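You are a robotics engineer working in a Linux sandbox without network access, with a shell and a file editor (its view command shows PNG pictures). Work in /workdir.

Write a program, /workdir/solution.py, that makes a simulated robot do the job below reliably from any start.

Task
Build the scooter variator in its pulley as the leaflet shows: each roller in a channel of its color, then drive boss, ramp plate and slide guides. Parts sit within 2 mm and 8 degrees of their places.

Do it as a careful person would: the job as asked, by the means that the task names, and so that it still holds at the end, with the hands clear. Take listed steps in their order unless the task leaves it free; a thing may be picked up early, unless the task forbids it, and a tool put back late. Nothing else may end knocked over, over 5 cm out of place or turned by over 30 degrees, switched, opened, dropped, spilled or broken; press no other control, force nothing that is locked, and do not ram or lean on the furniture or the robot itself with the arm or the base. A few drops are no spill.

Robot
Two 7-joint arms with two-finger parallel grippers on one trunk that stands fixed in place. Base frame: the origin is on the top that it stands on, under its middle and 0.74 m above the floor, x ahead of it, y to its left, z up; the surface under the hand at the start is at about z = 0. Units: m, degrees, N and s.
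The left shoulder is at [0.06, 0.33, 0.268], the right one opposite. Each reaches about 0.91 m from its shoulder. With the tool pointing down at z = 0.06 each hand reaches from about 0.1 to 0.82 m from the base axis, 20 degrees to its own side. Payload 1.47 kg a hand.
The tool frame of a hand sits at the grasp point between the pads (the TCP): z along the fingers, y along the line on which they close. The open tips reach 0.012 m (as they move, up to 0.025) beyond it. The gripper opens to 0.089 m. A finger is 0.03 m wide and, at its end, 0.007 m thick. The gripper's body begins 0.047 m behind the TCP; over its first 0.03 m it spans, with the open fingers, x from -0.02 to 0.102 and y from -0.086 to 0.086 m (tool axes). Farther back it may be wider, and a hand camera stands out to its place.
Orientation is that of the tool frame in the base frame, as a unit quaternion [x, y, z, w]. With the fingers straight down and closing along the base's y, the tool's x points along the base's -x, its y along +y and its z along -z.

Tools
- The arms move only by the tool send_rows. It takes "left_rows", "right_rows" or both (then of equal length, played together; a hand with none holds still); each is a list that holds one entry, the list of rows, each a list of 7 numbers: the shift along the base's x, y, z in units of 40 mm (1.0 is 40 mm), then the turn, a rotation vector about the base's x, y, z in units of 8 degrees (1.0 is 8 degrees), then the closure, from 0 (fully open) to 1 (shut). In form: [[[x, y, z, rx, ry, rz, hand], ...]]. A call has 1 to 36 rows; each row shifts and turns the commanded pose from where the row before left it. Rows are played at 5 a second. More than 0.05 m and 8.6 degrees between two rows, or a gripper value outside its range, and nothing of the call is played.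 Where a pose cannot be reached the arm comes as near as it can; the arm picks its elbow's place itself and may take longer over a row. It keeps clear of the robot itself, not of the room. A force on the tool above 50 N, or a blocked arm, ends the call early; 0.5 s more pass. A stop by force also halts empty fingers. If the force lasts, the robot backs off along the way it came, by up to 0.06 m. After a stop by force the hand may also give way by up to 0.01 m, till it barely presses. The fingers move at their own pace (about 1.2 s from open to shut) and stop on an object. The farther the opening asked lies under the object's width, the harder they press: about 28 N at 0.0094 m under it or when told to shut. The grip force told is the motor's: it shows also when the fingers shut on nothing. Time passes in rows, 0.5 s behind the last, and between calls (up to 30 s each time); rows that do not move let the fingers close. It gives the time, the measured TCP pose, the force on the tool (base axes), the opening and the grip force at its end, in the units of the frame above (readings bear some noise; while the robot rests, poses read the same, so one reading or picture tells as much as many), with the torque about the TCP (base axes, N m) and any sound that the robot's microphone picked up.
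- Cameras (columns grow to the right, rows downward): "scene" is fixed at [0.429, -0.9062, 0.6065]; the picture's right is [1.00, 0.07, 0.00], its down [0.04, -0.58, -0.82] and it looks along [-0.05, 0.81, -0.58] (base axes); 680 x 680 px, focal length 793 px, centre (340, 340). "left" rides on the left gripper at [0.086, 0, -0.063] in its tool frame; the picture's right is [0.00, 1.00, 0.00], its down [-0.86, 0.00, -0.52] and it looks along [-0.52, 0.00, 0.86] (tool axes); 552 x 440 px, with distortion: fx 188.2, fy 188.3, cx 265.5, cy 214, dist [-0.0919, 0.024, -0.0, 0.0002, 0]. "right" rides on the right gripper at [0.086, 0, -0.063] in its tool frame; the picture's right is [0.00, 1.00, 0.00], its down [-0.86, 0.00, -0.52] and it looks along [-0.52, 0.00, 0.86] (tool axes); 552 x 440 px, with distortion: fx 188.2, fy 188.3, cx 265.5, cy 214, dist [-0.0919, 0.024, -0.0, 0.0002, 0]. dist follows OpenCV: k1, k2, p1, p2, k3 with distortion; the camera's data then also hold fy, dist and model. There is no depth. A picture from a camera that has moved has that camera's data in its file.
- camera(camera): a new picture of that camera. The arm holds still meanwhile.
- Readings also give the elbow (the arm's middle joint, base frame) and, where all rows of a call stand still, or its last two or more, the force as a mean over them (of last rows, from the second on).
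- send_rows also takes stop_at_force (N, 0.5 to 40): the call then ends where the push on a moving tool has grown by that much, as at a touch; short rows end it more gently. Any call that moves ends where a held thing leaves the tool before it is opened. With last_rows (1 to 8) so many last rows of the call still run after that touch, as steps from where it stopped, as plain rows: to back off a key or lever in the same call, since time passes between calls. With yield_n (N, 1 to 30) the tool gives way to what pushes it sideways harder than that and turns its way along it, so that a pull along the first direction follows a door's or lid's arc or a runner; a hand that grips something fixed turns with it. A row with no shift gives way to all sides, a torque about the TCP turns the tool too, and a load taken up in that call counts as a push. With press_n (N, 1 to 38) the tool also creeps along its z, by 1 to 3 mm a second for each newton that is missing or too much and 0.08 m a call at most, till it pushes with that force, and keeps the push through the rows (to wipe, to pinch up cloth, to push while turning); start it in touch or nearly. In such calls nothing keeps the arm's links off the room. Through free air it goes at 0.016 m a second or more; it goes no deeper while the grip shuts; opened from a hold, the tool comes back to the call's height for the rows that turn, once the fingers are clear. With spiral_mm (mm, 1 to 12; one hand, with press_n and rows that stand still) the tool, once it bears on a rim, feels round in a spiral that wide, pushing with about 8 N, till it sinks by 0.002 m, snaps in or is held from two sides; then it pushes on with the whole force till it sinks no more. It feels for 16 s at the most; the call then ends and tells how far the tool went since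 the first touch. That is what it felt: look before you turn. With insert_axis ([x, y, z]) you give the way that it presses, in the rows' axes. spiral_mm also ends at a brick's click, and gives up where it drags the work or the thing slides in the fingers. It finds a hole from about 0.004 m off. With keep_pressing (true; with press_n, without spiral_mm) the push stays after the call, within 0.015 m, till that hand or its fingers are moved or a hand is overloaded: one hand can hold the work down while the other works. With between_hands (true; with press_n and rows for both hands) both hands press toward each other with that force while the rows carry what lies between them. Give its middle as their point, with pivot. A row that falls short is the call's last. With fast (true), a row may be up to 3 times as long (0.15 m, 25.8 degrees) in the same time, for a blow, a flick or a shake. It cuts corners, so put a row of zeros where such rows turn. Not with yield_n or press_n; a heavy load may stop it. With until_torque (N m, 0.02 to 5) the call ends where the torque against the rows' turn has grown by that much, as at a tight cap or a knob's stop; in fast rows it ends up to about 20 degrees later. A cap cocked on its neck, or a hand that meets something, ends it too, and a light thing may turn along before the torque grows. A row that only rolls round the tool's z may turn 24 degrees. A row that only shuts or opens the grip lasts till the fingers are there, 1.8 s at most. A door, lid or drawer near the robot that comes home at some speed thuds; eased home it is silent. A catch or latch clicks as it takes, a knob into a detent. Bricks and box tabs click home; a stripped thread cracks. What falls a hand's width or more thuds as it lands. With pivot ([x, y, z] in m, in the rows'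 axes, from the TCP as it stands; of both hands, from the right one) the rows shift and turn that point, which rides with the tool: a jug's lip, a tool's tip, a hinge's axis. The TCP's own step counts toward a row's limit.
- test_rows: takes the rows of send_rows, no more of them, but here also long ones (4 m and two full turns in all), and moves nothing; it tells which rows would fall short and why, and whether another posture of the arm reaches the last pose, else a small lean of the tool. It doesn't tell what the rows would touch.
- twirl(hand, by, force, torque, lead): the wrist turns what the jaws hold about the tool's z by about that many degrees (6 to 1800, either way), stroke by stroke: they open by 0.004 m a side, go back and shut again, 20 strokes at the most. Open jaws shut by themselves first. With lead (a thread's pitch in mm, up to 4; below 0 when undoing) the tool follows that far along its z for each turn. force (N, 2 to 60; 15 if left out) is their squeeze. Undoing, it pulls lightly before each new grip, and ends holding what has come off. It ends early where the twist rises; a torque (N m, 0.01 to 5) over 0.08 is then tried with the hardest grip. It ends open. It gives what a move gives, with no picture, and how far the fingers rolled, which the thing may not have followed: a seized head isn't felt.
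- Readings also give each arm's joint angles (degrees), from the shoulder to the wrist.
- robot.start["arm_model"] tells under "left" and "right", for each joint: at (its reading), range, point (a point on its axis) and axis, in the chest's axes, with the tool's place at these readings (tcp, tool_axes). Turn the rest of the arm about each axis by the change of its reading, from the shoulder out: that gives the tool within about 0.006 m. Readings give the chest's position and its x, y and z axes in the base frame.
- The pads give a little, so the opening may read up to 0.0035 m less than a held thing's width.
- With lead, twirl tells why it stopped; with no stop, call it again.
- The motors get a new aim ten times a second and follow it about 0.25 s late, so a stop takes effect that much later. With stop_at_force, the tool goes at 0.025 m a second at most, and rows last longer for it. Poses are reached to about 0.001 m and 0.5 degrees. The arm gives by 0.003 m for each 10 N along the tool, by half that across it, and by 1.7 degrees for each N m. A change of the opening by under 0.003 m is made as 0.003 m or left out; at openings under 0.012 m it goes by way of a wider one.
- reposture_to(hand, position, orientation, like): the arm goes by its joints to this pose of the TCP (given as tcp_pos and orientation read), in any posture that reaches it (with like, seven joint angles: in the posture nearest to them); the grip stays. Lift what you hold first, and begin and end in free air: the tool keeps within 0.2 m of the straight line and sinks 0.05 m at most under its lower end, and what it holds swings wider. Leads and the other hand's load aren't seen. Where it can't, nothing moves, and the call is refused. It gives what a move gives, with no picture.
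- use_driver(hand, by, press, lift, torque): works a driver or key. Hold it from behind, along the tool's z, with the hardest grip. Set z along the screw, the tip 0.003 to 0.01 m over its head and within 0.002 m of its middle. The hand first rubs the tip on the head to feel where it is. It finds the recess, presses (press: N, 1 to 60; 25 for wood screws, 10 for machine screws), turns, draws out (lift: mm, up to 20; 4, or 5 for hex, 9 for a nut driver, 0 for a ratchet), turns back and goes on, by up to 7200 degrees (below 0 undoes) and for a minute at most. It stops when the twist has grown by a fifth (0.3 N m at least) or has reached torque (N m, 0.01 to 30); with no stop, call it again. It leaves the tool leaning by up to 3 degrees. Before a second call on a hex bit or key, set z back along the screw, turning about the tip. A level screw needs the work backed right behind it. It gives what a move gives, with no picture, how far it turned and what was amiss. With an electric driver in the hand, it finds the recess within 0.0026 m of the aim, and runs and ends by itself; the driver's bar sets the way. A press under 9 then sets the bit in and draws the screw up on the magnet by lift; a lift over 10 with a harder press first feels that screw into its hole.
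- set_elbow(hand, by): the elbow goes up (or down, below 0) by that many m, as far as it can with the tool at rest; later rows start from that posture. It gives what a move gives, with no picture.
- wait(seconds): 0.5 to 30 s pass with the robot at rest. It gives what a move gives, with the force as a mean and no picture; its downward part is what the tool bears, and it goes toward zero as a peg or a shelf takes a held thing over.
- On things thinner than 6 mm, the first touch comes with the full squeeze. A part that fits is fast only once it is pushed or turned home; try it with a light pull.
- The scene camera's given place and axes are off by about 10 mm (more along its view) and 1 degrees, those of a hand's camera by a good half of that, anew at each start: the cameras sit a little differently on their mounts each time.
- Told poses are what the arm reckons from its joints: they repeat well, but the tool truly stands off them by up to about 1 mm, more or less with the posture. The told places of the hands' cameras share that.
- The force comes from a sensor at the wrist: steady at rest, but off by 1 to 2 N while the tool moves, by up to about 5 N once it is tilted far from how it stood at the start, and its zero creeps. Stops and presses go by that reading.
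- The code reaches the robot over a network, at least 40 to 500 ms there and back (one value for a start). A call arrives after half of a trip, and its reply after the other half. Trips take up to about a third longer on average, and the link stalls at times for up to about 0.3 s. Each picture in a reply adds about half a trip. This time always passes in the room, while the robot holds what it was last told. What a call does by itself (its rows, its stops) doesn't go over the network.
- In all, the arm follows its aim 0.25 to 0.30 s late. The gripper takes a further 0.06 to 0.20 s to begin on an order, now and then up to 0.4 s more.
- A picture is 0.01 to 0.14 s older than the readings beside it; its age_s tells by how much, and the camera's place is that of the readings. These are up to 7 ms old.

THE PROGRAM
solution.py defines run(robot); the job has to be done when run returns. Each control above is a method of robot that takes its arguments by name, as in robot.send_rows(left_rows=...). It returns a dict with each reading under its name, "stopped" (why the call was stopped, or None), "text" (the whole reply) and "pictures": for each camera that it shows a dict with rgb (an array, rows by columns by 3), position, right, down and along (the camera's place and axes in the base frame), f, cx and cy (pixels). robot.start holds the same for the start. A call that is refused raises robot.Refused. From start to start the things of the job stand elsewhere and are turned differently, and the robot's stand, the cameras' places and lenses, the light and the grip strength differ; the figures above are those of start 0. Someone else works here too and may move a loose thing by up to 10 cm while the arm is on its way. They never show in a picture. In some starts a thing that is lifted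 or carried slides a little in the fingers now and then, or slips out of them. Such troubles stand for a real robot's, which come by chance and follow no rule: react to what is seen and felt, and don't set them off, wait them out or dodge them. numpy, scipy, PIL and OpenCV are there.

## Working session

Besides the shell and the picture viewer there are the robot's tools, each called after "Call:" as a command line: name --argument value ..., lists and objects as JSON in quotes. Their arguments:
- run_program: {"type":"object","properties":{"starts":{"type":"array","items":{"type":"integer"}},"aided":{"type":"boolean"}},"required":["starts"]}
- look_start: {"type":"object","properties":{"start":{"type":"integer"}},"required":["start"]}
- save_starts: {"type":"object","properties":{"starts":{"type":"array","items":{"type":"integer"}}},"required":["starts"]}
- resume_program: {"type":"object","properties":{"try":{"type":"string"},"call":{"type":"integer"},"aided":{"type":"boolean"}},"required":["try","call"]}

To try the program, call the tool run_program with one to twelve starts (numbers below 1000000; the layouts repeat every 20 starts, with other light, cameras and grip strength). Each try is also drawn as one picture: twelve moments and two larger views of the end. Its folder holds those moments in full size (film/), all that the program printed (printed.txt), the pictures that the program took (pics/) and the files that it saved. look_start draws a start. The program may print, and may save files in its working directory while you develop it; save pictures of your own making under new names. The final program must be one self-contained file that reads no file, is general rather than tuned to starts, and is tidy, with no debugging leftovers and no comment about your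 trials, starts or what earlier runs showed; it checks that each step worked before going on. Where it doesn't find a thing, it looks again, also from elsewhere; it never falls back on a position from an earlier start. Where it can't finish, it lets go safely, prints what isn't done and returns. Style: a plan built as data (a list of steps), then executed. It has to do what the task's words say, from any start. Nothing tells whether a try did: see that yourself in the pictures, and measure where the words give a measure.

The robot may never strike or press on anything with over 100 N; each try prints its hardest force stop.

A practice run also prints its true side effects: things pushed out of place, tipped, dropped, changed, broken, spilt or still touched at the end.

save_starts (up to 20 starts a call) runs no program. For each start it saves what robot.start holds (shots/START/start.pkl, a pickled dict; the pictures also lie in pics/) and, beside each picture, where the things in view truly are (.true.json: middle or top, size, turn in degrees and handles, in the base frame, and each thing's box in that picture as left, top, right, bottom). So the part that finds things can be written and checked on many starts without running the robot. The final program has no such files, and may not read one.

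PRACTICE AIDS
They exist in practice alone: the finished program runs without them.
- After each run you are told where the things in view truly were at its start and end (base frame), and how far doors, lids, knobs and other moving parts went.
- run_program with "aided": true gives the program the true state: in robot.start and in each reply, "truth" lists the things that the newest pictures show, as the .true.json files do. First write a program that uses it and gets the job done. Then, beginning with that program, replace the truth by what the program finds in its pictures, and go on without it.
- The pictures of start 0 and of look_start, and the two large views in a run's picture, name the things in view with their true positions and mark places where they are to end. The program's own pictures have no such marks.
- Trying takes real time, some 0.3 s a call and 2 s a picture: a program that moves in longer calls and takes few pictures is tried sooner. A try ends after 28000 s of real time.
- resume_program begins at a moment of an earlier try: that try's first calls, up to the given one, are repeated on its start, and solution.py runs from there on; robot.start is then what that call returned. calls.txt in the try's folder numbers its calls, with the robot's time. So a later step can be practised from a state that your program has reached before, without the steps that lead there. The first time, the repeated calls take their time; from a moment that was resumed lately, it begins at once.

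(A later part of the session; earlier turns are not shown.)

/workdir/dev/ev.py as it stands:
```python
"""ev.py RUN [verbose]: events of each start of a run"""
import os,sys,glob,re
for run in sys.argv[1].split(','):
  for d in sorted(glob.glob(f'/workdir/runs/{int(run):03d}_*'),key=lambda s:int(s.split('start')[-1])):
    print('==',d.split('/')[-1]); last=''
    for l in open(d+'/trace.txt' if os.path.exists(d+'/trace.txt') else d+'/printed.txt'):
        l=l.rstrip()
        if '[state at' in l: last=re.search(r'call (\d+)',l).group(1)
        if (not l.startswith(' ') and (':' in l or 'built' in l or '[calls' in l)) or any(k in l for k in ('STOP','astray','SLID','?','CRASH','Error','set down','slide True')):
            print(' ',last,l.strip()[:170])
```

```bash
cd /workdir; wc -l src/*; python3 dev/ev.py 41 | head -150
```

```text
   86 src/10_base.py
  131 src/20_view.py
  176 src/22_shapes.py
  180 src/24_pulley.py
   77 src/30_room.py
  180 src/32_parts.py
  216 src/40_hand.py
  137 src/45_grips.py
   79 src/50_checks.py
  655 src/60_shop.py
 1917 total
== 041_start25
  60 red roller at 120 degrees: the red roller has moved
  115 set down [  0.21    0.08    0.032 240.      0.   ] [1.  1.  0.3]
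  268 boss? 0.063025214 0.6722689
  332 TEST DROP? slide guide at 30 degrees [-4. 18.] 19.0
  332 LANDED? r 143 a -87 z 8 tilt 0 yaw -168
  332 LANDED? r 116 a 90 z 8 tilt 0 yaw -114
  332 LANDED? r 130 a 33 z 8 tilt 60 yaw 58
  332 slide guide at 30 degrees: test drop
  413 set down [ 0.167  0.09   0.029 30.    36.   ] [1.  0.  0.6]
  469 slide guide at 150 degrees: the fingers missed the slide guide
  503 TEST DROP? slide guide at 270 degrees [ 37. -13.] 39.0
  503 LANDED? r 45 a 30 z 56 tilt 0 yaw 29
  503 LANDED? r 171 a -137 z 8 tilt 90 yaw 177
  503 slide guide at 270 degrees: test drop
  543 set down [  0.48   -0.359   0.027 270.     54.   ] [0.1 0.5 0.1]
  630 set down [  0.189   0.11    0.028 180.     48.   ] [-0.7  0.   0.4]
  657 set down [  0.17    0.099   0.027 330.     54.   ] [ 1.   0.9 -0.2]
  683 TEST DROP? slide guide at 150 degrees [-2. -3.] 3.0
  683 LANDED? r 46 a 30 z 56 tilt 0 yaw 29
  683 LANDED? r 46 a -91 z 56 tilt 0 yaw -90
  683 LANDED? r 45 a 150 z 56 tilt 0 yaw 152
  683 slide guide at 150 degrees: test drop
  683 The variator is built.
  683 [calls 760]
== 041_start29
  92 red roller at 240 degrees: the red roller has moved
  114 set down [  0.505   0.47    0.033 180.      0.   ] [ 0.4  0.5 -0. ]
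  297 TEST DROP? ramp plate [-9. -9.] 12.0
  297 LANDED? r 15 a 110 z 69 tilt 10 yaw 8
  297 ramp plate: test drop
  297 astray ramp plate [-2.2 10.7 56. ]
  297 astray ramp plate [-1.8  9.3 56. ]
  338 ramp plate: the fingers missed the ramp plate
  338 astray ramp plate [-15.9   5.4  56. ]
  338 astray ramp plate [-13.2   4.1  56. ]
  369 ramp plate: the fingers missed the ramp plate
  389 ramp plate: no ramp plate is in reach
  480 ramp plate: no ramp plate is in reach
  550 ramp plate: no ramp plate is in reach
  550 Giving up: the ramp plate has failed 6 times
  550 Not done: ramp plate, slide guide at 30 degrees, slide guide at 150 degrees, slide guide at 270 degrees
  550 [calls 624]
== 041_start30
  166 roller? [1.   0.69 0.  ]
  200 [call 217 STOP] stopped in row 5 (left hand): the held thing left the tool; the commanded pose is now the measured one
  200 yellow roller at 300 degrees: the yellow roller slipped out of the fingers
  200 roller? [1.   0.64 0.  ]
  226 roller? [0.73 1.   0.  ]
  323 TEST DROP? slide guide at 30 degrees [19. 33.] 38.0
  323 LANDED? r 122 a -116 z 8 tilt 0 yaw -96
  323 slide guide at 30 degrees: test drop
  323 astray ramp plate [ 2.1 -0.8 56. ]
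  398 TEST DROP? slide guide at 150 degrees [-35.  -1.] 35.0
  398 LANDED? r 142 a 137 z 8 tilt 90 yaw 83
  398 LANDED? r 46 a 31 z 56 tilt 0 yaw 29
  398 slide guide at 150 degrees: test drop
  480 set down [ 0.198 -0.029  0.027 30.    54.   ] [-0.2 -0.1  0.6]
  525 TEST DROP? slide guide at 270 degrees [ 4. -5.] 7.0
  525 LANDED? r 125 a -45 z 8 tilt 180 yaw -114
  525 LANDED? r 46 a 31 z 56 tilt 0 yaw 29
  525 slide guide at 270 degrees: test drop
  566 set down [ 0.402  0.039  0.027 60.    54.   ] [ 0.4 -0.   0.3]
  590 set down [ 0.4    0.007  0.027 60.    54.   ] [0.8 0.1 3.7]
  614 [call 633 STOP] stopped in row 17 (left hand): the held thing left the tool; the commanded pose is now the measured one
  614 slide guide at 150 degrees: the slide guide slipped out of the fingers
  695 slide guide at 270 degrees: the slide guide is not where it was seen
  789 slide guide at 270 degrees: what seemed a slide guide does not look like one
  876 slide guide at 270 degrees: the slide guide is not where it was seen
  876 Giving up: the slide guide at 270 degrees has failed 6 times
  876 Not done: slide guide at 270 degrees
  876 [calls 966]
== 041_start31
  241 boss? 0.050847456 0.5338983
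  318 TEST DROP? slide guide at 30 degrees [ 9. 17.] 19.0
  318 LANDED? r 141 a -45 z 8 tilt 0 yaw -157
  318 slide guide at 30 degrees: test drop
  400 TEST DROP? slide guide at 150 degrees [-17.   1.] 17.0
  400 LANDED? r 46 a 31 z 56 tilt 0 yaw 30
  400 LANDED? r 169 a 161 z 8 tilt 90 yaw -60
  400 slide guide at 150 degrees: test drop
  469 set down [  0.197  -0.019   0.027 330.     54.   ] [0.6 0.2 0.7]
  542 slide guide at 270 degrees: the slide guide is not where it was seen
  632 slide guide at 270 degrees: the slide guide is not where it was seen
  728 slide guide at 270 degrees: what seemed a slide guide does not look like one
  820 slide guide at 270 degrees: the slide guide is not where it was seen
  913 slide guide at 270 degrees: what seemed a slide guide does not look like one
  1005 slide guide at 270 degrees: the slide guide is not where it was seen
  1005 Giving up: the slide guide at 270 degrees has failed 6 times
  1005 Not done: slide guide at 270 degrees
  1005 [calls 1097]
== 041_start32
  72 red roller at 120 degrees: the red roller has moved
  128 set down [  0.3     0.471   0.033 210.      0.   ] [ 0.8  0.8 -0.3]
  349 TEST DROP? ramp plate [ 13. -52.] 54.0
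  349 LANDED? r 92 a -115 z 37 tilt 33 yaw 117
  349 ramp plate: test drop
  349 astray ramp plate [-24.5 -64.   56. ]
  388 ramp plate: the ramp plate is not where it was seen
  473 ramp plate: what seemed a ramp plate does not look like one
  568 ramp plate: the ramp plate is not where it was seen
  652 ramp plate: what seemed a ramp plate does not look like one
  747 ramp plate: the ramp plate is not where it was seen
  747 Giving up: the ramp plate has failed 6 times
  747 Not done: ramp plate, slide guide at 30 degrees, slide guide at 150 degrees, slide guide at 270 degrees
  747 [calls 832]
== 041_start34
  279 boss? 0.08116883 0.5649351
  343 TEST DROP? slide guide at 30 degrees [ 8. 14.] 16.0
  343 LANDED? r 177 a 26 z 9 tilt 90 yaw -60
  343 slide guide at 30 degrees: test drop
  440 TEST DROP? slide guide at 150 degrees [-12.   0.] 12.0
  440 LANDED? r 176 a 26 z 9 tilt 90 yaw -60
  440 LANDED? r 46 a 30 z 56 tilt 0 yaw 30
  440 slide guide at 150 degrees: test drop
  482 set down [ 0.212 -0.11   0.027 90.    54.   ] [-0.4  0.2  0.1]
  565 set down [  0.382   0.218   0.027 120.     54.   ] [-0.4 -0.3  0.6]
  591 TEST DROP? slide guide at 270 degrees [ 16. -26.] 30.0
  591 LANDED? r 95 a -87 z 9 tilt 49 yaw -10
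  591 LANDED? r 46 a 150 z 57 tilt 0 yaw 150
  591 LANDED? r 46 a 31 z 57 tilt 0 yaw 30
  591 slide guide at 270 degrees: test drop
  637 slide guide at 270 degrees: the slide guide is not where it was seen
  730 slide guide at 270 degrees: what seemed a slide guide does not look like one
  820 slide guide at 270 degrees: the slide guide is not where it was seen
  917 slide guide at 270 degrees: what seemed a slide guide does not look like one
  917 Giving up: the slide guide at 270 degrees has failed 6 times
  917 Not done: slide guide at 270 degrees
  917 [calls 1010]
```

```bash
cd /workdir; cat src/60_shop.py
```

```text
# ---------------------------------------------------------------- the work

@dataclass(frozen=True)
class Step:
    kind: Kind
    angle: float = 0.0      # where its seat lies round the pulley

    def __str__(self):
        return self.kind.name + (f" at {self.angle:.0f} degrees" if self.kind not in (BOSS, PLATE) else "")


PLAN = [*(Step(RED, angle) for angle in CHANNELS["red"]),
        *(Step(YELLOW, angle) for angle in CHANNELS["yellow"]),
        Step(BOSS),
        Step(PLATE),
        *(Step(GUIDE, angle) for angle in FINS)]
TRIES_PER_STEP = 12

CELL = 0.01
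CELLS = lattice(np.arange(0, 0.85, CELL), span(0.85, CELL), [0]).reshape(85, -1, 3)
ALL_ROUND = np.arange(0, 360, 20)


class Workshop:
    def __init__(self, robot):
        self.robot = robot
        self.hands = [Hand(robot, side) for side in HANDS]
        self.hand = self.room = self.pulley = None      # the working hand, the Room, the pulley's spot
        self.parts, self.done = [], set()
        self.touched = False        # the work may have changed since it was last checked
        self.misses = Counter()     # how often a hand has found no way to a step's seat
        self.bare = np.zeros(CELLS.shape[:2], bool)

    def sector(self, step):
        """The frame on the pulley's axis whose x points to the step's seat."""
        return pulley_frame(self.pulley) @ frame(turn("z", step.angle))

    def seats(self, step):
        seat = SEATS[step.kind.shape]
        return [self.sector(step) @ frame(axes, seat.origin) for axes in seat.turns]

    def mark(self, step, done):
        self.done = self.done | {step} if done else self.done - {step}

    # ------------------------------------------------------------ getting about

    def posts(self, but=None):
        """What stands on the mat, but for one part; for a part astray, the pulley in detail."""
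        posts = [part.post for part in self.parts if part is not but and part.doubt < DOUBTFUL and not part.astray]
        if but is None or not but.astray:
            return posts + [(*self.pulley[:2], *size) for size in ((0.061, 0.066), (0.068, 0.027), (0.081, 0.014))]
        relief = [(0, 0, 0.06, 0.0405), (0, 0, 0.02, HUB_Z), *((0.0585, a, 0.002, RIM_Z) for a in range(0, 360, 5)),
                  *((r, a, 0.0015, FIN_Z) for r, a in lattice([0.0475, 0.052, 0.056], FINS))]
        for step in self.done:
            relief += {"roller": [(0.03, step.angle, 0.009, 0.046)], "boss": [(0, 0, 0.016, 0.05), (0, 0, 0.01, 0.066)],
                       "plate": [(0, 0, 0.053, PLATE_TOP), (0, 0, 0.016, 0.064)],
                       "guide": [(GUIDE_RADIUS, step.angle, 0.0105, GUIDE_TOP)]}[step.kind.shape]
        return posts + [(*carry(pulley_frame(self.pulley), polar(r, a))[:2], *size) for r, a, *size in relief]

    def gaps(self, poses, balls, posts=(), leaflet_margin=LEAFLET_MARGIN):
        return (self.room.gap(ball_centres(poses, balls), posts, leaflet_margin) - balls[:, 3]).min(-1)

    def slack(self, hand, poses):
        """How far the arm is from its own limits, from the wall and from the other arm."""
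        flange = poses[..., :3] - FLANGE * tool_axes(poses)[..., 2]
        return np.minimum.reduce([hand.slack(poses), (self.room.wall_gap(hand.elbow(poses)) - 0.08) / 0.04,
                                  (norm((flange - self.other(hand).shoulder)[..., :2]) - 0.175) / 0.06])

    def ease(self, hand, poses):
        """How well the poses suit the arm: below 0 not at all, 1 at best."""
        return np.minimum(self.slack(hand, poses), self.gaps(poses, HAND_BALLS) / 0.015)

    def roominess(self, hand, places):
        """The ease with which the upright hand works at these places, from any side."""
        yaws = bearing(places - hand.shoulder)[:, None] + 180 + span(110, 55)
        poses = np.concatenate([places[:, None].repeat(yaws.shape[1], 1), np.stack([yaws, 0 * yaws], -1)], -1)
        return self.ease(hand, poses).min(-1)

    def ways(self, hand, goal, gate):
        """The ways to a pose that keep clear of the room and of the arm's limits."""
        balls = hand.balls()
        for way in hand.ways(hand.pose, goal, gate):
            poses = np.vstack([way[0], in_steps(way, 0.02, 10)])
            if all(spare.min() >= min(0.0, spare[0]) for spare in (self.gaps(poses, balls), self.slack(hand, poses))):
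                yield way

    def travel(self, hand, options, gate=None):
        """Goes to the first pose of the first option whose poses are all in reach; returns its index."""
        refused = []
        fresh = (index for index, poses in enumerate(options) if not any(alike(poses[0], pose) for pose in refused))
        ways = ((index, way) for index in itertools.islice(fresh, 60)
                for way in itertools.islice(self.ways(hand, options[index][0], gate), 3 if gate else 1))
        for index, way in itertools.islice(ways, 15):
            if hand.reaches([*way[1:], *options[index][1:]]):
                if not hand.follow(way):
                    raise Failed(f"the {hand.side} hand was stopped on its way")
                return index
            refused.append(way[-1])
        raise NoWay(f"the {hand.side} hand finds no way")

    def visit(self, hand, poses, merit=0.0):
        """Goes to the one of these poses that is best to reach."""
        ease = self.ease(hand, poses)
        merit = merit + ease - abs(hand.roll(poses) - hand.roll(hand.pose)) / 300
        self.travel(hand, [[poses[i]] for i in np.argsort(-merit) if ease[i] > 0])

    def park(self, hand):
        """Swings the arm up and outward, as far as the room lets it."""
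        out, radius, roll = lattice(np.arange(-45, 121, 15), [0.25, 0.4], [-45, 45]).T
        headings = np.sign(hand.shoulder[1]) * out
        places = hand.shoulder * [1, 1, 0] + polar(radius, headings, 0.62 - 0.65 * radius)
        self.visit(hand, np.column_stack([places, headings + 180 + roll, 0 * roll]), out / 30 + 5 * radius)

    def other(self, hand):
        return next(other for other in self.hands if other is not hand)

    def take_over(self, hand):
        """Makes this the working hand, with the other out of its way."""
        try:
            if hand is not self.hand:
                self.park(self.other(hand))
                self.hand = hand
            if not hand.calibrated:
                self.calibrate(hand)
        except Failed:
            hand.setbacks += 1
            raise

    # ------------------------------------------------------------ looking

    def note(self, view):
        """Remembers the bare mat and the loose parts that the view shows."""
        mat, steep = view.shows("mat", CELLS), norm((CELLS - view.position)[..., :2]) < 1.3 * view.position[2]
        self.bare = np.where(steep & np.isfinite(mat), mat > 0.5, self.bare)
        self.parts = [part for part in self.parts if not gone(view, part)]
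        for part in (part for kind in KINDS for part in blobs(view, kind)):
            hidden = self.room.leaflet_gap(np.linspace(view.position, part.position, 30)).min() < 0
            taken = any(norm(part.position[:2] - post[:2]) < post[2] for post in [*ROBOT_POSTS, (*self.pulley[:2], 0.082)])
            if hidden or taken or self.room.wall_gap(part.position) < 0.1:
                continue
            known = [other for other in self.parts if other.kind is part.kind
                     and norm((other.position - part.position)[:2]) < part.kind.radius + 0.012]
            if not known:
                self.parts.append(part)
            elif part.doubt < known[0].doubt + 0.05 and known[0].where is None:
                known[0].position, known[0].doubt = part.position, part.doubt

    def look_round(self):
        """Finds the leaflet and the pulley, while the wrists unwind for one view after another."""
        views = [hand.view_in(self.robot.start) for hand in self.hands]
        swings = [-np.copysign(45, hand.winding()) for hand in self.hands]
        for _ in range(4):
            for hand, swing in zip(self.hands, swings):
                hand.move(hand.pose + [0, 0, 0, swing, 0])
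                views.append(hand.look())
            leaflet, leaflet_fit = find_leaflet(views)
            pulley, pulley_fit = spot_pulley(views, lattice(np.arange(0.1, 0.7, 0.006), span(0.6, 0.006), [0]))
            print("  first look", leaflet.round(3), round(leaflet_fit, 2), pulley.round(3), round(pulley_fit, 2))  # dbg
            if leaflet_fit > 1.8 and pulley_fit > 2.6:
                break
        if min(leaflet_fit, pulley_fit) < 1.2:
            raise Failed("the leaflet and the pulley are not seen")
        self.room, self.pulley = Room(leaflet), np.r_[pulley, 0.0]
        for view in views:
            self.room.note_mat(view)
        for view in views:
            self.note(view)

    def calibrate(self, hand):
        """Looks at the pulley from several sides, to learn how the camera sits on the hand."""
        views, spots = [], []
        centre, yaws, rim_only = self.pulley, np.arange(0, 120, 3), Step(PLATE) in self.done
        for k, roll in enumerate(np.linspace(100, -100, 5) * (1 if hand.roll(hand.pose) > 0 else -1)):
            radius, aside, twist = lattice([0.04, 0.02], np.arange(-180, 180, 30), [-30, 0, 30]).T
            places = polar(radius, 144 * k + aside, (0.115, 0.145)[k % 2]) + [*centre[:2], 0]
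            poses = np.column_stack([places, bearing(places - hand.shoulder) + 180 + roll + twist, 0 * twist])
            try:
                self.visit(hand, poses, 30 * radius - abs(aside) / 200 - abs(twist) / 100)
            except NoWay:
                continue
            view = hand.look()
            spot, fit = match_marks(view, centre, 0.03, yaws, rim_only, span(0.016, 0.008))
            if fit > 0.3:
                views.append(view)
                spots.append(spot)
                centre, yaws = spots[0], spots[0][2] + span(9, 3)
        if len(views) < 3:
            raise Failed("the pulley's marks are not seen")
        spot, mount, agreeing = fit_pulley(views, spots, hand.mount, rim_only)
        print("  calibrated", hand.side, spot.round(4), mount.round(4), agreeing, len(views))  # dbg
        if self.other(hand).calibrated:
            spot[2] = self.pulley[2] + wrap(spot[2] - self.pulley[2], 120)
        self.pulley, hand.mount = spot, mount
        if agreeing < (25 if rim_only else 60):
            raise Failed("the pulley's marks are not seen clearly")
        hand.calibrated = True
        for view in views:
            self.note(view)

    def see_pulley(self, view, rim_only):
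        """Follows the pulley, which has some play in its stand; returns whether its marks are seen."""
        for reach, swing in ((0.002, 6), (0.008, 60)):
            guesses = [self.pulley, match_marks(view, self.pulley, reach, self.pulley[2] + span(swing, 3), rim_only)[0]]
            spot, _, agreeing = max((fit_pulley([view], [guess], rim_only=rim_only) for guess in guesses), key=lambda fit: fit[2])
            print("    pulley", ((spot - self.pulley) * [1000, 1000, 1, 1000]).round(2), agreeing)  # dbg
            if agreeing >= 16:
                self.pulley = spot
                return True
        return False

    def look_at(self, hand, point, aheads=(0.08, 0.055, 0.03), yaws=ALL_ROUND, height=0.1):
        """A view of the point, with the TCP that far ahead of it. At 0.086 the camera is right above."""
        yaw, ahead, z = lattice(yaws, aheads, [height, height + 0.06]).T
        poses = np.column_stack([polar(ahead, yaw, z) + [*point[:2], 0], yaw, 0 * yaw])
        self.visit(hand, poses, 30 * ahead - 15 * z)
        return hand.look()

    def promising(self, kind):
        return [part for part in self.parts if part.kind is kind and part.doubt < DOUBTFUL and len(part.refused) < 4]

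    def search(self, kind):
        """Takes pictures from high up, from one place after another, till such a part shows."""
        known = len(self.promising(kind))
        for hand, aside, yaw in itertools.product((self.hand, self.other(self.hand)), (0, 0.25), (0, 120, 240)):
            places = self.pulley[:2] + lattice(span(0.3, 0.1), span(0.3, 0.1))
            poses = np.column_stack([places, np.tile([0.28, yaw + 60 * (aside > 0), 0], (len(places), 1))])
            try:
                self.take_over(hand)
                self.visit(hand, poses, -8 * norm(places - self.pulley[:2] - polar(aside, yaw + 60)[:2]))
            except Failed:
                continue
            view = hand.look()
            self.room.note_mat(view)
            self.note(view)
            if len(self.promising(kind)) > known:
                return

    def examine(self, hand, part):
        """Looks at a part from close by, from above and from the side; returns the view from above."""
        kind, views, points = part.kind, [], []
        for aheads in ((0.08, 0.055, 0.03), (0.0, -0.02, -0.05)):
            views.append(self.look_at(hand, part.position, aheads))
            patches = lumps(views[-1], kind, self.pulley) if part.astray else blobs(views[-1], kind)
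            near = [seen.position for seen in patches if norm(seen.position - part.position) < 0.035]
            part.position = min(near, key=lambda position: norm(position - part.position), default=part.position)
            if not near and not points:
                part.where, part.doubt = None, part.doubt + 2 * DOUBTFUL
                self.note(views[0])
                raise Failed(f"the {kind.name} is not where it was seen")
            points.append(part.position)
        centre, miss = crossing(views, points)
        fit = identify(views, kind, centre if miss < 0.004 else points[0])
        print("    examined", (centre * 1000).round(1), round(miss * 1000, 1), (fit.where[:3, 3] * 1000).round(1), bearing(fit.where[:3, 0]).round(1), "up", fit.where[2, :3].round(2), round(fit.misfit, 3))  # dbg
        if fit.misfit > (0.6 if part.astray else 0.45):
            part.where, part.doubt = None, part.doubt + 2 * DOUBTFUL
            raise Failed(f"what seemed a {kind.name} does not look like one")
        part.where, part.doubt = fit.where, 0.0
        part.position = carry(fit.where, corners(kind.solids)).mean(0)
        part.clutter = [] if part.astray else clutter_round(views, kind, fit.where)
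        self.note(views[0])
        return views[0]

    def guide_sits(self, hand, step):
        """Whether the guide is in its place and at its height, seen from above and from the side."""
        middle, radial = self.seats(step)[0][:3, 3], self.pulley[2] + step.angle
        views = [self.look_at(hand, middle, height=0.11),
                 self.look_at(hand, middle, [0.016], radial + lattice([-90, 90], span(15, 15)).sum(1), 0.11)]
        above, aside = (guide_misses(view, self.sector(step)) for view in views)
        print("    guide", step.angle, (above * 1000).round(1), (aside * 1000).round(1))  # dbg
        return (abs(above) < 0.0025).all() and ((aside > -0.0013) & (aside < 0.0025)).all()

    def review(self):
< truncated lines 273-382 >
...ds))[:, 2].max() + 0.012), step=0.02, rest=2)
        if from_above is not None:
            view = hand.look()
            where = refit([from_above, view], kind, where).where
            print("    again", ((where - part.where)[:3, 3] * 1000).round(1), round(float(misfit_of([view], kind, where)), 3), "grasp", grasp.pose[3:].round(), round(grasp.pinch.width, 4), round(grasp.opening, 4))  # dbg
            if misfit_of([view], kind, where) > 0.45 or norm((where - part.where)[:2, 3]) > 0.003:
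                part.where = None
                part.refused.pop()
                raise Failed(f"the {kind.name} has moved")
            where[2, 3] = part.where[2, 3]
            where = rested(kind, where)
        pose = pose_of(where @ np.linalg.inv(part.where) @ tool_frame(grasp.pose))
        hand.move(raised(pose, hand.pose[2] - pose[2] - 0.005), step=0.015, rest=2)
        if part.astray:
            hand.feel_to(raised(pose, -0.0015), 3)
        elif hand.feel_to(raised(pose, 0.004), 5) or hand.move(pose, step=0.002, rest=2):
            raise Failed(f"the fingers met something beside the {kind.name}")
        hand.set_opening(0.0)
        print("    gripped", hand.opening, ((hand.pose - pose)[:3] * 1000).round(1), hand.force)  # dbg
        if not grasp.took(hand.opening, direct):
            hand.set_opening(grasp.opening)
            raise Failed(f"the fingers missed the {kind.name}")
        self.parts.remove(part)
        hand.load = load_of(kind, hand.tool, where)
        if hand.feel_to(raised(hand.pose, 0.015), 15) if part.astray else hand.move(hand.aloft(hand.pose)):
            self.let_go(hand, 0.006)
            raise Failed(f"the {kind.name} is caught")

    def shove(self, hand, part):
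        """Pushes a roller that is wedged beside the hub out along the walls, where the fingers can get round it."""
        offset = part.position - [*self.pulley[:2], 0]
        heading = self.pulley[2] + 60 * round((bearing(offset) - self.pulley[2]) / 60)
        start, end = (polar(radius, heading, HUB_Z + finger_reach(0.0)) + [*self.pulley[:2], 0] for radius in (0.009, 0.027))
        poses = sorted((np.r_[start, heading + side, 0] for side in (-90, 90)), key=lambda pose: -self.ease(hand, pose))
        pose = poses[self.travel(hand, [[raised(pose, 0.03), pose] for pose in poses])]
        hand.set_opening(0.0)
        hand.feel_to(pose, 3)
        hand.feel_to(np.r_[end[:2], hand.pose[2] + 0.0005, pose[3:]], 8)
        print("    shoved", ((hand.pose[:3] - end) * 1000).round(1), hand.force)  # dbg

    def set_down(self, hand, step):
        """Puts the load on a free place of the mat, as upright as the hand can turn it."""
        load = hand.load
        free = CELL * cv2.distanceTransform(self.bare.astype(np.uint8), cv2.DIST_L2, 5)[::3, ::3]
        places = CELLS[::3, ::3][free > load.kind.radius + 0.03]
        places = places[self.room.gap(places + 0.005 * UP, self.posts()) > 0.004]
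        seat = self.seats(step)[0][None, :3, 3] + 0.03 * UP
        taker = max(self.hands, key=lambda taker: self.roominess(taker, seat)[0] - self.misses[step, taker] + 0.5 * (taker is hand))
        roominess = 2 * self.roominess(taker, places + 0.025 * UP) + self.roominess(hand, places + 0.025 * UP)
        crowding = (0.16 - norm(places[:, :2] - self.pulley[:2])).clip(0)
        cost = 3 * norm(places[:, :2] - hand.pose[:2]) - roominess + 10 * crowding
        index, yaw, lean = lattice(np.argsort(cost)[:25], np.arange(0, 360, 30), np.arange(-42, 55, 6)).T
        poses = np.column_stack([places[index.astype(int)], yaw, lean])
        axes, balls = tool_axes(poses), hand_balls(hand.opening + 0.012)
        part_low = (load.points @ axes[:, 2].T).min(0)
        hand_low = (balls[:, :3] @ axes[:, 2].T - balls[:, 3:]).min(0)
        poses[:, :3] -= axes @ load.points.mean(0) * [1, 1, 0] + np.minimum(part_low, hand_low)[:, None] * UP
        ease = np.minimum(self.ease(hand, poses), self.gaps(raised(poses, 0.016), balls, self.posts()) / 0.015)
        crosswise = abs(np.sin(np.radians(bearing(axes @ load.where[:3, 0]) - bearing(poses[:, :3] - taker.shoulder))))
        merit = ease + crosswise - cost[index.astype(int)] - tilt_of(load.kind, axes[:, 2] @ load.where[:3, 2]) / 10 \
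            - 200 * (part_low - hand_low).clip(0) - abs(lean) / 100 - abs(hand.roll(poses) - hand.roll(hand.pose)) / 400
        poses = [poses[i] for i in np.argsort(-merit) if ease[i] > 0]
        pose = poses[self.travel(hand, [[hand.aloft(pose), pose] for pose in poses[:60]])]
        hand.move(raised(pose, 0.022))
        hand.feel_to(raised(pose, -0.008), 4)
        print("    set down", pose.round(3), ((hand.pose - pose)[:3] * 1000).round(1))  # dbg
        self.parts.append(Part(load.kind, carry(hand.tool, load.points).mean(0), 0.0))
        self.let_go(hand, 0.012)

    def let_go(self, hand, spare):
        hand.load = None
        hand.set_opening(hand.opening + spare)
        hand.move(hand.aloft(hand.pose), step=0.012)
        hand.set_opening(FULL_OPENING)

    # ------------------------------------------------------------ seating

    def lower(self, hand, step, turned, height, aside=0.0):
        """Feels the load down from that height above its seat; returns whether it got there."""
        seat, pose = SEATS[step.kind.shape], self.endings(hand, step, hand.load, hand.pose)[0][turned]
        pose[:3] += aside * tool_axes(pose)[:, 1]
        if hand.pose[2] > pose[2] + height:
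            hand.home_in(raised(pose, height))
        else:
            hand.move(raised(pose, height), step=0.01, rest=2)
        for _ in range(3):
            if not hand.feel_to(pose, seat.force) or hand.pose[2] - pose[2] < seat.leeway:
                break
            print("    stopped", round((hand.pose[2] - pose[2]) * 1000, 1), hand.force)  # dbg
        print("    down", ((hand.pose - pose) * [1000, 1000, 1000, 1, 1]).round(1), hand.force)  # dbg
        return hand.pose[2] - pose[2] < seat.leeway

    def seat_straight(self, hand, step, turned):
        """Lowers a roller or the boss; where it meets an edge, again a little to either side."""
        for aside in (0, MM, -MM):
            self.see_pulley(hand.look(), False)
            if self.lower(hand, step, turned, SEATS[step.kind.shape].entry, aside):
                return True
        return False

    def seat_plate(self, hand, step, turned):
        """Lowers the plate, and does so again till its notches are seen to be round the fins."""
        down = False
        for leeway in (0, 0.7, 0.7, 1.4, 1.4):
            view, held = hand.look(), hand.tool @ hand.load.where
            self.see_pulley(view, True)
            plate, agreeing = fit_plate(view, held)
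            plate = held if agreeing < 20 else frame(plate[:3, :3], held[:3, 3]) if down else plate
            twist = wrap(bearing(plate[:3, 0]) - self.pulley[2] - FINS[0], 120)
            print("    plate", agreeing, round(twist, 2), ((plate - held)[:3, 3] * 1000).round(1), (plate[2, 3] * 1000).round(1))  # dbg
            if down and abs(twist) < leeway:
                return True
            hand.load.where = np.linalg.inv(hand.tool) @ plate
            down = self.lower(hand, step, turned, 0.005 if down else SEATS["plate"].entry)
        return False

    def seat_guide(self, hand, step, _):
        """Slips the guide over its fin, shifts it to the plate's notch, and slides it home."""
        view = hand.look()
        self.see_pulley(view, True)
        plate, agreeing = fit_plate(view, self.seats(Step(PLATE))[0])
        aside = np.clip(notch_offsets(self.pulley, plate)[step.angle][1], -MM, MM) * (agreeing >= 15)
        print("    notch", agreeing, round(aside * 1000, 2))  # dbg
        seat, place = SEATS["guide"], self.seats(step)[0]

        def at(outward, sideways, height):
            return hand.load.pose_for(place @ frame(origin=(outward, sideways, height)))

        def offset():
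            return carry(np.linalg.inv(place) @ hand.tool, hand.load.where[:3, 3])

        hand.home_in(at(-1.5 * MM, 0, seat.entry))
        for inward, sideways in ((0.4 * MM, aside), (MM, 1.5 * aside), (0.4 * MM, aside - MM), (0.4 * MM, aside + MM)):
            blocked = hand.feel_to(at(-1.5 * MM, sideways / 2, 8 * MM), seat.force) and offset()[2] > 10 * MM
            print("      on fin", blocked, (offset() * 1000).round(1), (hand.force @ place[:3, :3]).round(1))  # dbg
            if not blocked:
                hand.feel_to(at(3 * MM, sideways, 7.5 * MM), 2.5)
                outward = offset()[0] - inward
                print("      against", (offset() * 1000).round(1), (hand.force @ place[:3, :3]).round(1))  # dbg
                blocked = hand.feel_to(at(outward, sideways, 3.5 * MM), seat.force)
                print("      foot in", blocked, (offset() * 1000).round(1), (hand.force @ place[:3, :3]).round(1))  # dbg
                if not blocked:
                    hand.feel_to(at(outward - 0.5 * MM, 0, 0), seat.force)
                    print("      home", (offset() * 1000).round(1), (hand.force @ place[:3, :3]).round(1))  # dbg
                    if offset()[2] < seat.leeway:
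                        return True
            print("      slide True, again")  # dbg
            hand.move(raised(hand.pose, seat.entry - offset()[2]), at(-1.5 * MM, 0, seat.entry), step=0.004, rest=2)
        return False

    def seat(self, hand, step):
        poses, merit = self.endings(hand, step, hand.load, hand.pose)
        order = [i for i in np.argsort(-merit) if np.isfinite(merit[i])]
        gate = None if step.kind in (BOSS, PLATE) else (self.pulley[:2], 0.11)
        try:
            turned = order[self.travel(hand, [[hand.aloft(poses[i]), poses[i]] for i in order], gate)]
        except NoWay:
            self.misses[step, hand] += 1
            raise
        method = {PLATE: self.seat_plate, GUIDE: self.seat_guide}.get(step.kind, self.seat_straight)
        if not method(hand, step, turned):
            raise Failed(f"the {step.kind.name} does not go in")
        self.done.add(step)
        self.let_go(hand, 0.0032 if step.kind.shape == "roller" else 0.008)

    # ------------------------------------------------------------ the steps

    def clear_away(self, step, part):
        """Takes a part that lies astray on the pulley back to the mat, or moves it to where that can be done."""
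        self.touched = True
        hand = max(self.hands, key=lambda hand: self.roominess(hand, part.position[None] + 0.03 * UP)[0]
                   + (hand is self.hand) - 0.6 * part.refused.count((hand.side, False)) - hand.setbacks)
        part.refused.append((hand.side, False))
        self.take_over(hand)
        if part.where is None:
            self.examine(hand, part)
        radius = norm(part.position[:2] - self.pulley[:2])
        wedged = radius < 0.034 and 20 < tilt_of(part.kind, part.where[2, 2]) < 70
        if part.kind.shape == "roller" and (wedged or (radius < 0.038 and len(part.refused) % 3 == 0)):
            return self.shove(hand, part)
        self.pick(hand, step, part, False, None)
        self.set_down(hand, step)

    def attempt(self, step):
        """One try at a step: a part is taken, and either seated or set down for a better grasp."""
        if not any(hand.calibrated for hand in self.hands):
            self.take_over(min(self.hands, key=lambda hand: hand.setbacks + norm(hand.shoulder[:2] - self.pulley[:2])))
        strays = [part for part in self.parts if part.astray and part.kind is step.kind]
        if strays:
            return self.clear_away(step, min(strays, key=lambda part: len(part.refused)))
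        choice = self.choose(step, self.promising(step.kind))
        if not choice:
            self.search(step.kind)
            choice = self.choose(step, [part for part in self.parts if part.kind is step.kind])
        if not choice:
            raise Failed(f"no {step.kind.name} is in reach")
        part, hand, direct = choice
        part.refused.append((hand.side, direct))
        self.take_over(hand)
        from_above = self.examine(hand, part)
        part.refused.pop()
        choice = self.choose(step, [part])
        if not choice:
            part.refused.append((hand.side, direct))
            raise Failed(f"the {step.kind.name} cannot be grasped")
        if choice[1] is hand:
            part.refused.append((hand.side, choice[2]))
            self.pick(hand, step, part, choice[2], from_above)
            self.touched = choice[2]
            self.seat(hand, step) if choice[2] else self.set_down(hand, step)

    def free_hand(self, step):
        """Empties the working hand, lifts it clear, and looks what has become of its part."""
        hand, place = self.hand, self.hand.pose[:3]
        with suppress(Failed):
            hand.move(hand.aloft(hand.pose), step=0.01)
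            if hand.load:
                self.set_down(hand, step)
        self.withdraw()
        hand.set_opening(FULL_OPENING)
        with suppress(NoWay):
            self.note(self.look_at(hand, place, [0.03], height=0.16))

    def settle(self, step):
        """Follows every try, so that the next starts with an empty hand and the work checked."""
        if self.hand and self.hand.closure > 0:
            self.touched = True
            self.free_hand(step)
        for hand in [self.hand, self.hand, self.other(self.hand)] * self.touched:
            with suppress(Failed):
                self.take_over(hand)
                self.review()
                self.touched = False
                return
        if self.touched:
            raise Failed("the work cannot be checked")

    def withdraw(self):
        """Leaves what the hand still holds right below it, and lifts the hand clear."""
        hand = self.hand
        if hand.load:
            hand.load = None
            hand.feel_to(hand.pose * [1, 1, 0, 1, 1], 4)
            self.let_go(hand, 0.012)
        hand.move(hand.aloft(hand.pose, CLEAR_Z), step=0.01)


def execute(shop, plan):
    """Works through the plan, in its order but for parts that are alike, till all is seen to be done."""
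    tries = Counter()
    while waiting := [step for step in plan if step not in shop.done]:
        step = min((step for step in waiting if step.kind is waiting[0].kind), key=lambda step: tries[step] // 3)
        if tries[step] >= TRIES_PER_STEP:
            raise Failed(f"the {step} has failed {tries[step]} times")
        tries[step] += 1
        print(step)  # dbg
        try:
            shop.attempt(step)
        except Failed as trouble:
            print(f"{step}: {trouble}")
        shop.settle(step)


def run(robot):
    shop = Workshop(robot)
    try:
        shop.look_round()
        execute(shop, PLAN)
    except (Failed, robot.Refused) as trouble:
        print("Giving up:", trouble)
    if shop.hand:
        shop.withdraw()
    missing = [str(step) for step in PLAN if step not in shop.done]
    print("Not done: " + ", ".join(missing) if missing else "The variator is built.")
```

```bash
cd /workdir; sed -n 268,388p src/60_shop.py
```

```text
        above, aside = (guide_misses(view, self.sector(step)) for view in views)
        print("    guide", step.angle, (above * 1000).round(1), (aside * 1000).round(1))  # dbg
        return (abs(above) < 0.0025).all() and ((aside > -0.0013) & (aside < 0.0025)).all()

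    def review(self):
        """Checks the work. Whatever seems amiss gets a second look, from another side."""
        expected, yaws = set(self.done), ALL_ROUND
        for _ in range(2):
            view = self.look_at(self.hand, self.pulley, [0.055], yaws, 0.11)
            yaws = self.hand.pose[3] + np.arange(60, 301, 20)
            self.inspect(view)
            if self.done == expected and not any(part.astray for part in self.parts):
                break

    def inspect(self, view):
        """Learns from a view down on the pulley which steps are done and what lies astray on it."""
        closed = covered(view, self.pulley)
        if not self.see_pulley(view, closed):
            raise Failed("the pulley's marks are not seen")
        self.note(view)
        plates = list(lumps(view, PLATE, self.pulley))
        taken = [step for step in PLAN if step.kind is GUIDE and closed and notch_taken(view, self.sector(step))]
        for step in PLAN:
            if step.kind is GUIDE:
                self.mark(step, step in taken and self.guide_sits(self.hand, step))
            elif step.kind is PLATE:
                self.mark(step, closed and ((taken and step in self.done) or plate_sits(view, self.pulley)))
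            elif not plates:
                sector = self.sector(step)
                self.mark(step, boss_sits(view, sector) if step.kind is BOSS else roller_sits(view, sector, step.kind))

        perches = [frame(origin=0.003 * UP) @ self.seats(step)[0] for step in taken if step not in self.done]
        strays = [Part(GUIDE, where[:3, 3], 0.0, where, astray=True) for where in perches]
        if plates and Step(PLATE) not in self.done:
            strays = plates[:1]
        for kind in (GUIDE,) if Step(PLATE) in self.done else () if plates else (RED, YELLOW):
            seated = [carry(self.sector(step), [SEATED_RADIUS[kind.shape], 0, 0])
                      for step in [*self.done, *taken] if step.kind is kind]
            strays += [part for part in lumps(view, kind, self.pulley)
                       if all(norm((part.position - place)[:2]) > 0.009 for place in seated)]
        for stray, part in itertools.product(strays, self.parts):
            if part.astray and norm(part.position - stray.position) < 0.007:
                stray.refused, stray.tried = part.refused, part.tried
        self.parts = [part for part in self.parts if not part.astray] + strays
        for stray in strays: print("    astray", stray.kind.name, (carry(np.linalg.inv(pulley_frame(self.pulley)), stray.position) * 1000).round(1))  # dbg

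    # ------------------------------------------------------------ planning

    def endings(self, hand, step, load, start):
        """For each way of seating the load: the hand's pose and its merit, nan if out of reach."""
        poses = np.array([load.pose_for(seat) for seat in self.seats(step)])
        poses[:, 2] += FINGER_HALF_WIDTH * np.sin(np.radians(abs(poses[:, 4])))
        ease = self.ease(hand, poses)
        merit = ease - abs(poses[:, 4]) / 15 - abs(hand.roll(poses) - hand.roll(start)) / 600
        return poses, np.where(ease > 0, merit, np.nan)

    def grasps(self, hand, step, part, direct):
        """The hand's grasps of a part with their merits, the best first.

        Direct ones lead straight to the seat; the others set it down better first."""
        kind = part.kind
        usual = frame(ATTITUDES[kind.shape][0][0], part.position * [1, 1, kind.shape == "roller"])
        where = usual if part.where is None else part.where
        if direct and tilt_of(kind, where[2, 2]) > 3:
            return []
        found, posts = [], self.posts(but=part)
        if carry(where, corners(kind.solids))[:, 2].min() > REST_Z / 2 and not part.astray:
            posts.append((*part.position[:2], 0.04, REST_BARS_Z + 0.002))
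        margin = min(LEAFLET_MARGIN, self.room.leaflet_gap(part.position) - 0.008)
        for pinch, spare in itertools.product(PINCHES[kind.shape][:1 if direct else None], (0.014, 0.007)):
            if pinch.cost and len(found) > 40:
                break
            poses, hold = pinch_poses(kind, pinch, where, direct, part.astray)
            ease = self.ease(hand, poses)
            poses, hold, ease = poses[ease > 0], hold[ease > 0], ease[ease > 0]
            balls = np.vstack([hand_balls(pinch.width + spare), hand_balls(pinch.width)])
            gaps = self.gaps(poses, balls, posts, margin)
            poses, hold, ease, gaps = poses[gaps > 0], hold[gaps > 0], ease[gaps > 0], gaps[gaps > 0]
            cramped = np.minimum(self.gaps(poses, balls, part.clutter, margin), gaps).clip(None, 0.002) - 0.002
            merit = ease + hold + 250 * cramped + 30 * spare - abs(poses[:, 4]) / (25 if direct else 80)
            merit -= sum(1.0 * (abs(wrap(poses[:, 3] - yaw)) < 25) for yaw in part.tried)
            if not direct:
                x, _, z = (where[:3, 2] @ tool_axes(poses)).T
                leans = np.radians(np.linspace(LEANS[0], LEANS[-1], 19))[:, None]
                merit -= tilt_of(kind, np.sin(leans) * x - np.cos(leans) * z).min(0) / 15 + 3
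            for i in range(len(poses)):
                ending = self.endings(hand, step, load_of(kind, tool_frame(poses[i]), where), poses[i])[1] if direct else [0]
                if np.isfinite(ending).any():
                    found.append((merit[i] + np.nanmax(ending), Grasp(poses[i], pinch, pinch.width + spare)))
        return sorted(found, key=lambda option: -option[0])

    def choose(self, step, parts):
        """The part to take next, the hand for it, and whether it can go straight to its seat."""
        choices = []
        for direct, part, hand in itertools.product((True, False), parts, self.hands):
            grasps = self.grasps(hand, step, part, direct)
            if grasps:
                merit = grasps[0][0] + 0.7 * (hand is self.hand) - 2 * part.doubt
                setbacks = part.refused.count((hand.side, direct)) + direct * self.misses[step, hand] + hand.setbacks
                choices.append((merit - 2.5 * setbacks, part, hand, direct))
        print("    choices", [(round(float(m), 1), p.position[:2].round(2).tolist(), h.side, d) for m, p, h, d in sorted(choices, key=lambda c: -c[0])[:3]])  # dbg
        return max(choices, key=lambda choice: choice[0])[1:] if choices else None

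    # ------------------------------------------------------------ handling

    def pick(self, hand, step, part, direct, from_above):
        kind, where = part.kind, part.where
        grasps = [grasp for _, grasp in self.grasps(hand, step, part, direct)]
        if grasps:
            hand.set_opening(grasps[0].opening)
        grasp = grasps[self.travel(hand, [[hand.aloft(grasp.pose), grasp.pose] for grasp in grasps])]
        part.tried.append(grasp.pose[3])
        hand.set_opening(grasp.opening)
        if part.astray: print("    stray grasp", (carry(np.linalg.inv(pulley_frame(self.pulley)), grasp.pose[:3]) * 1000).round(1), grasp.pose[3:].round(), round(grasp.pinch.width, 4), round(grasp.opening, 4), len(grasps))  # dbg
        hand.move(hand.aloft(grasp.pose, carry(where, corners(kind.solids))[:, 2].max() + 0.012), step=0.02, rest=2)
        if from_above is not None:
            view = hand.look()
            where = refit([from_above, view], kind, where).where
            print("    again", ((where - part.where)[:3, 3] * 1000).round(1), round(float(misfit_of([view], kind, where)), 3), "grasp", grasp.pose[3:].round(), round(grasp.pinch.width, 4), round(grasp.opening, 4))  # dbg
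            if misfit_of([view], kind, where) > 0.45 or norm((where - part.where)[:2, 3]) > 0.003:
                part.where = None
```

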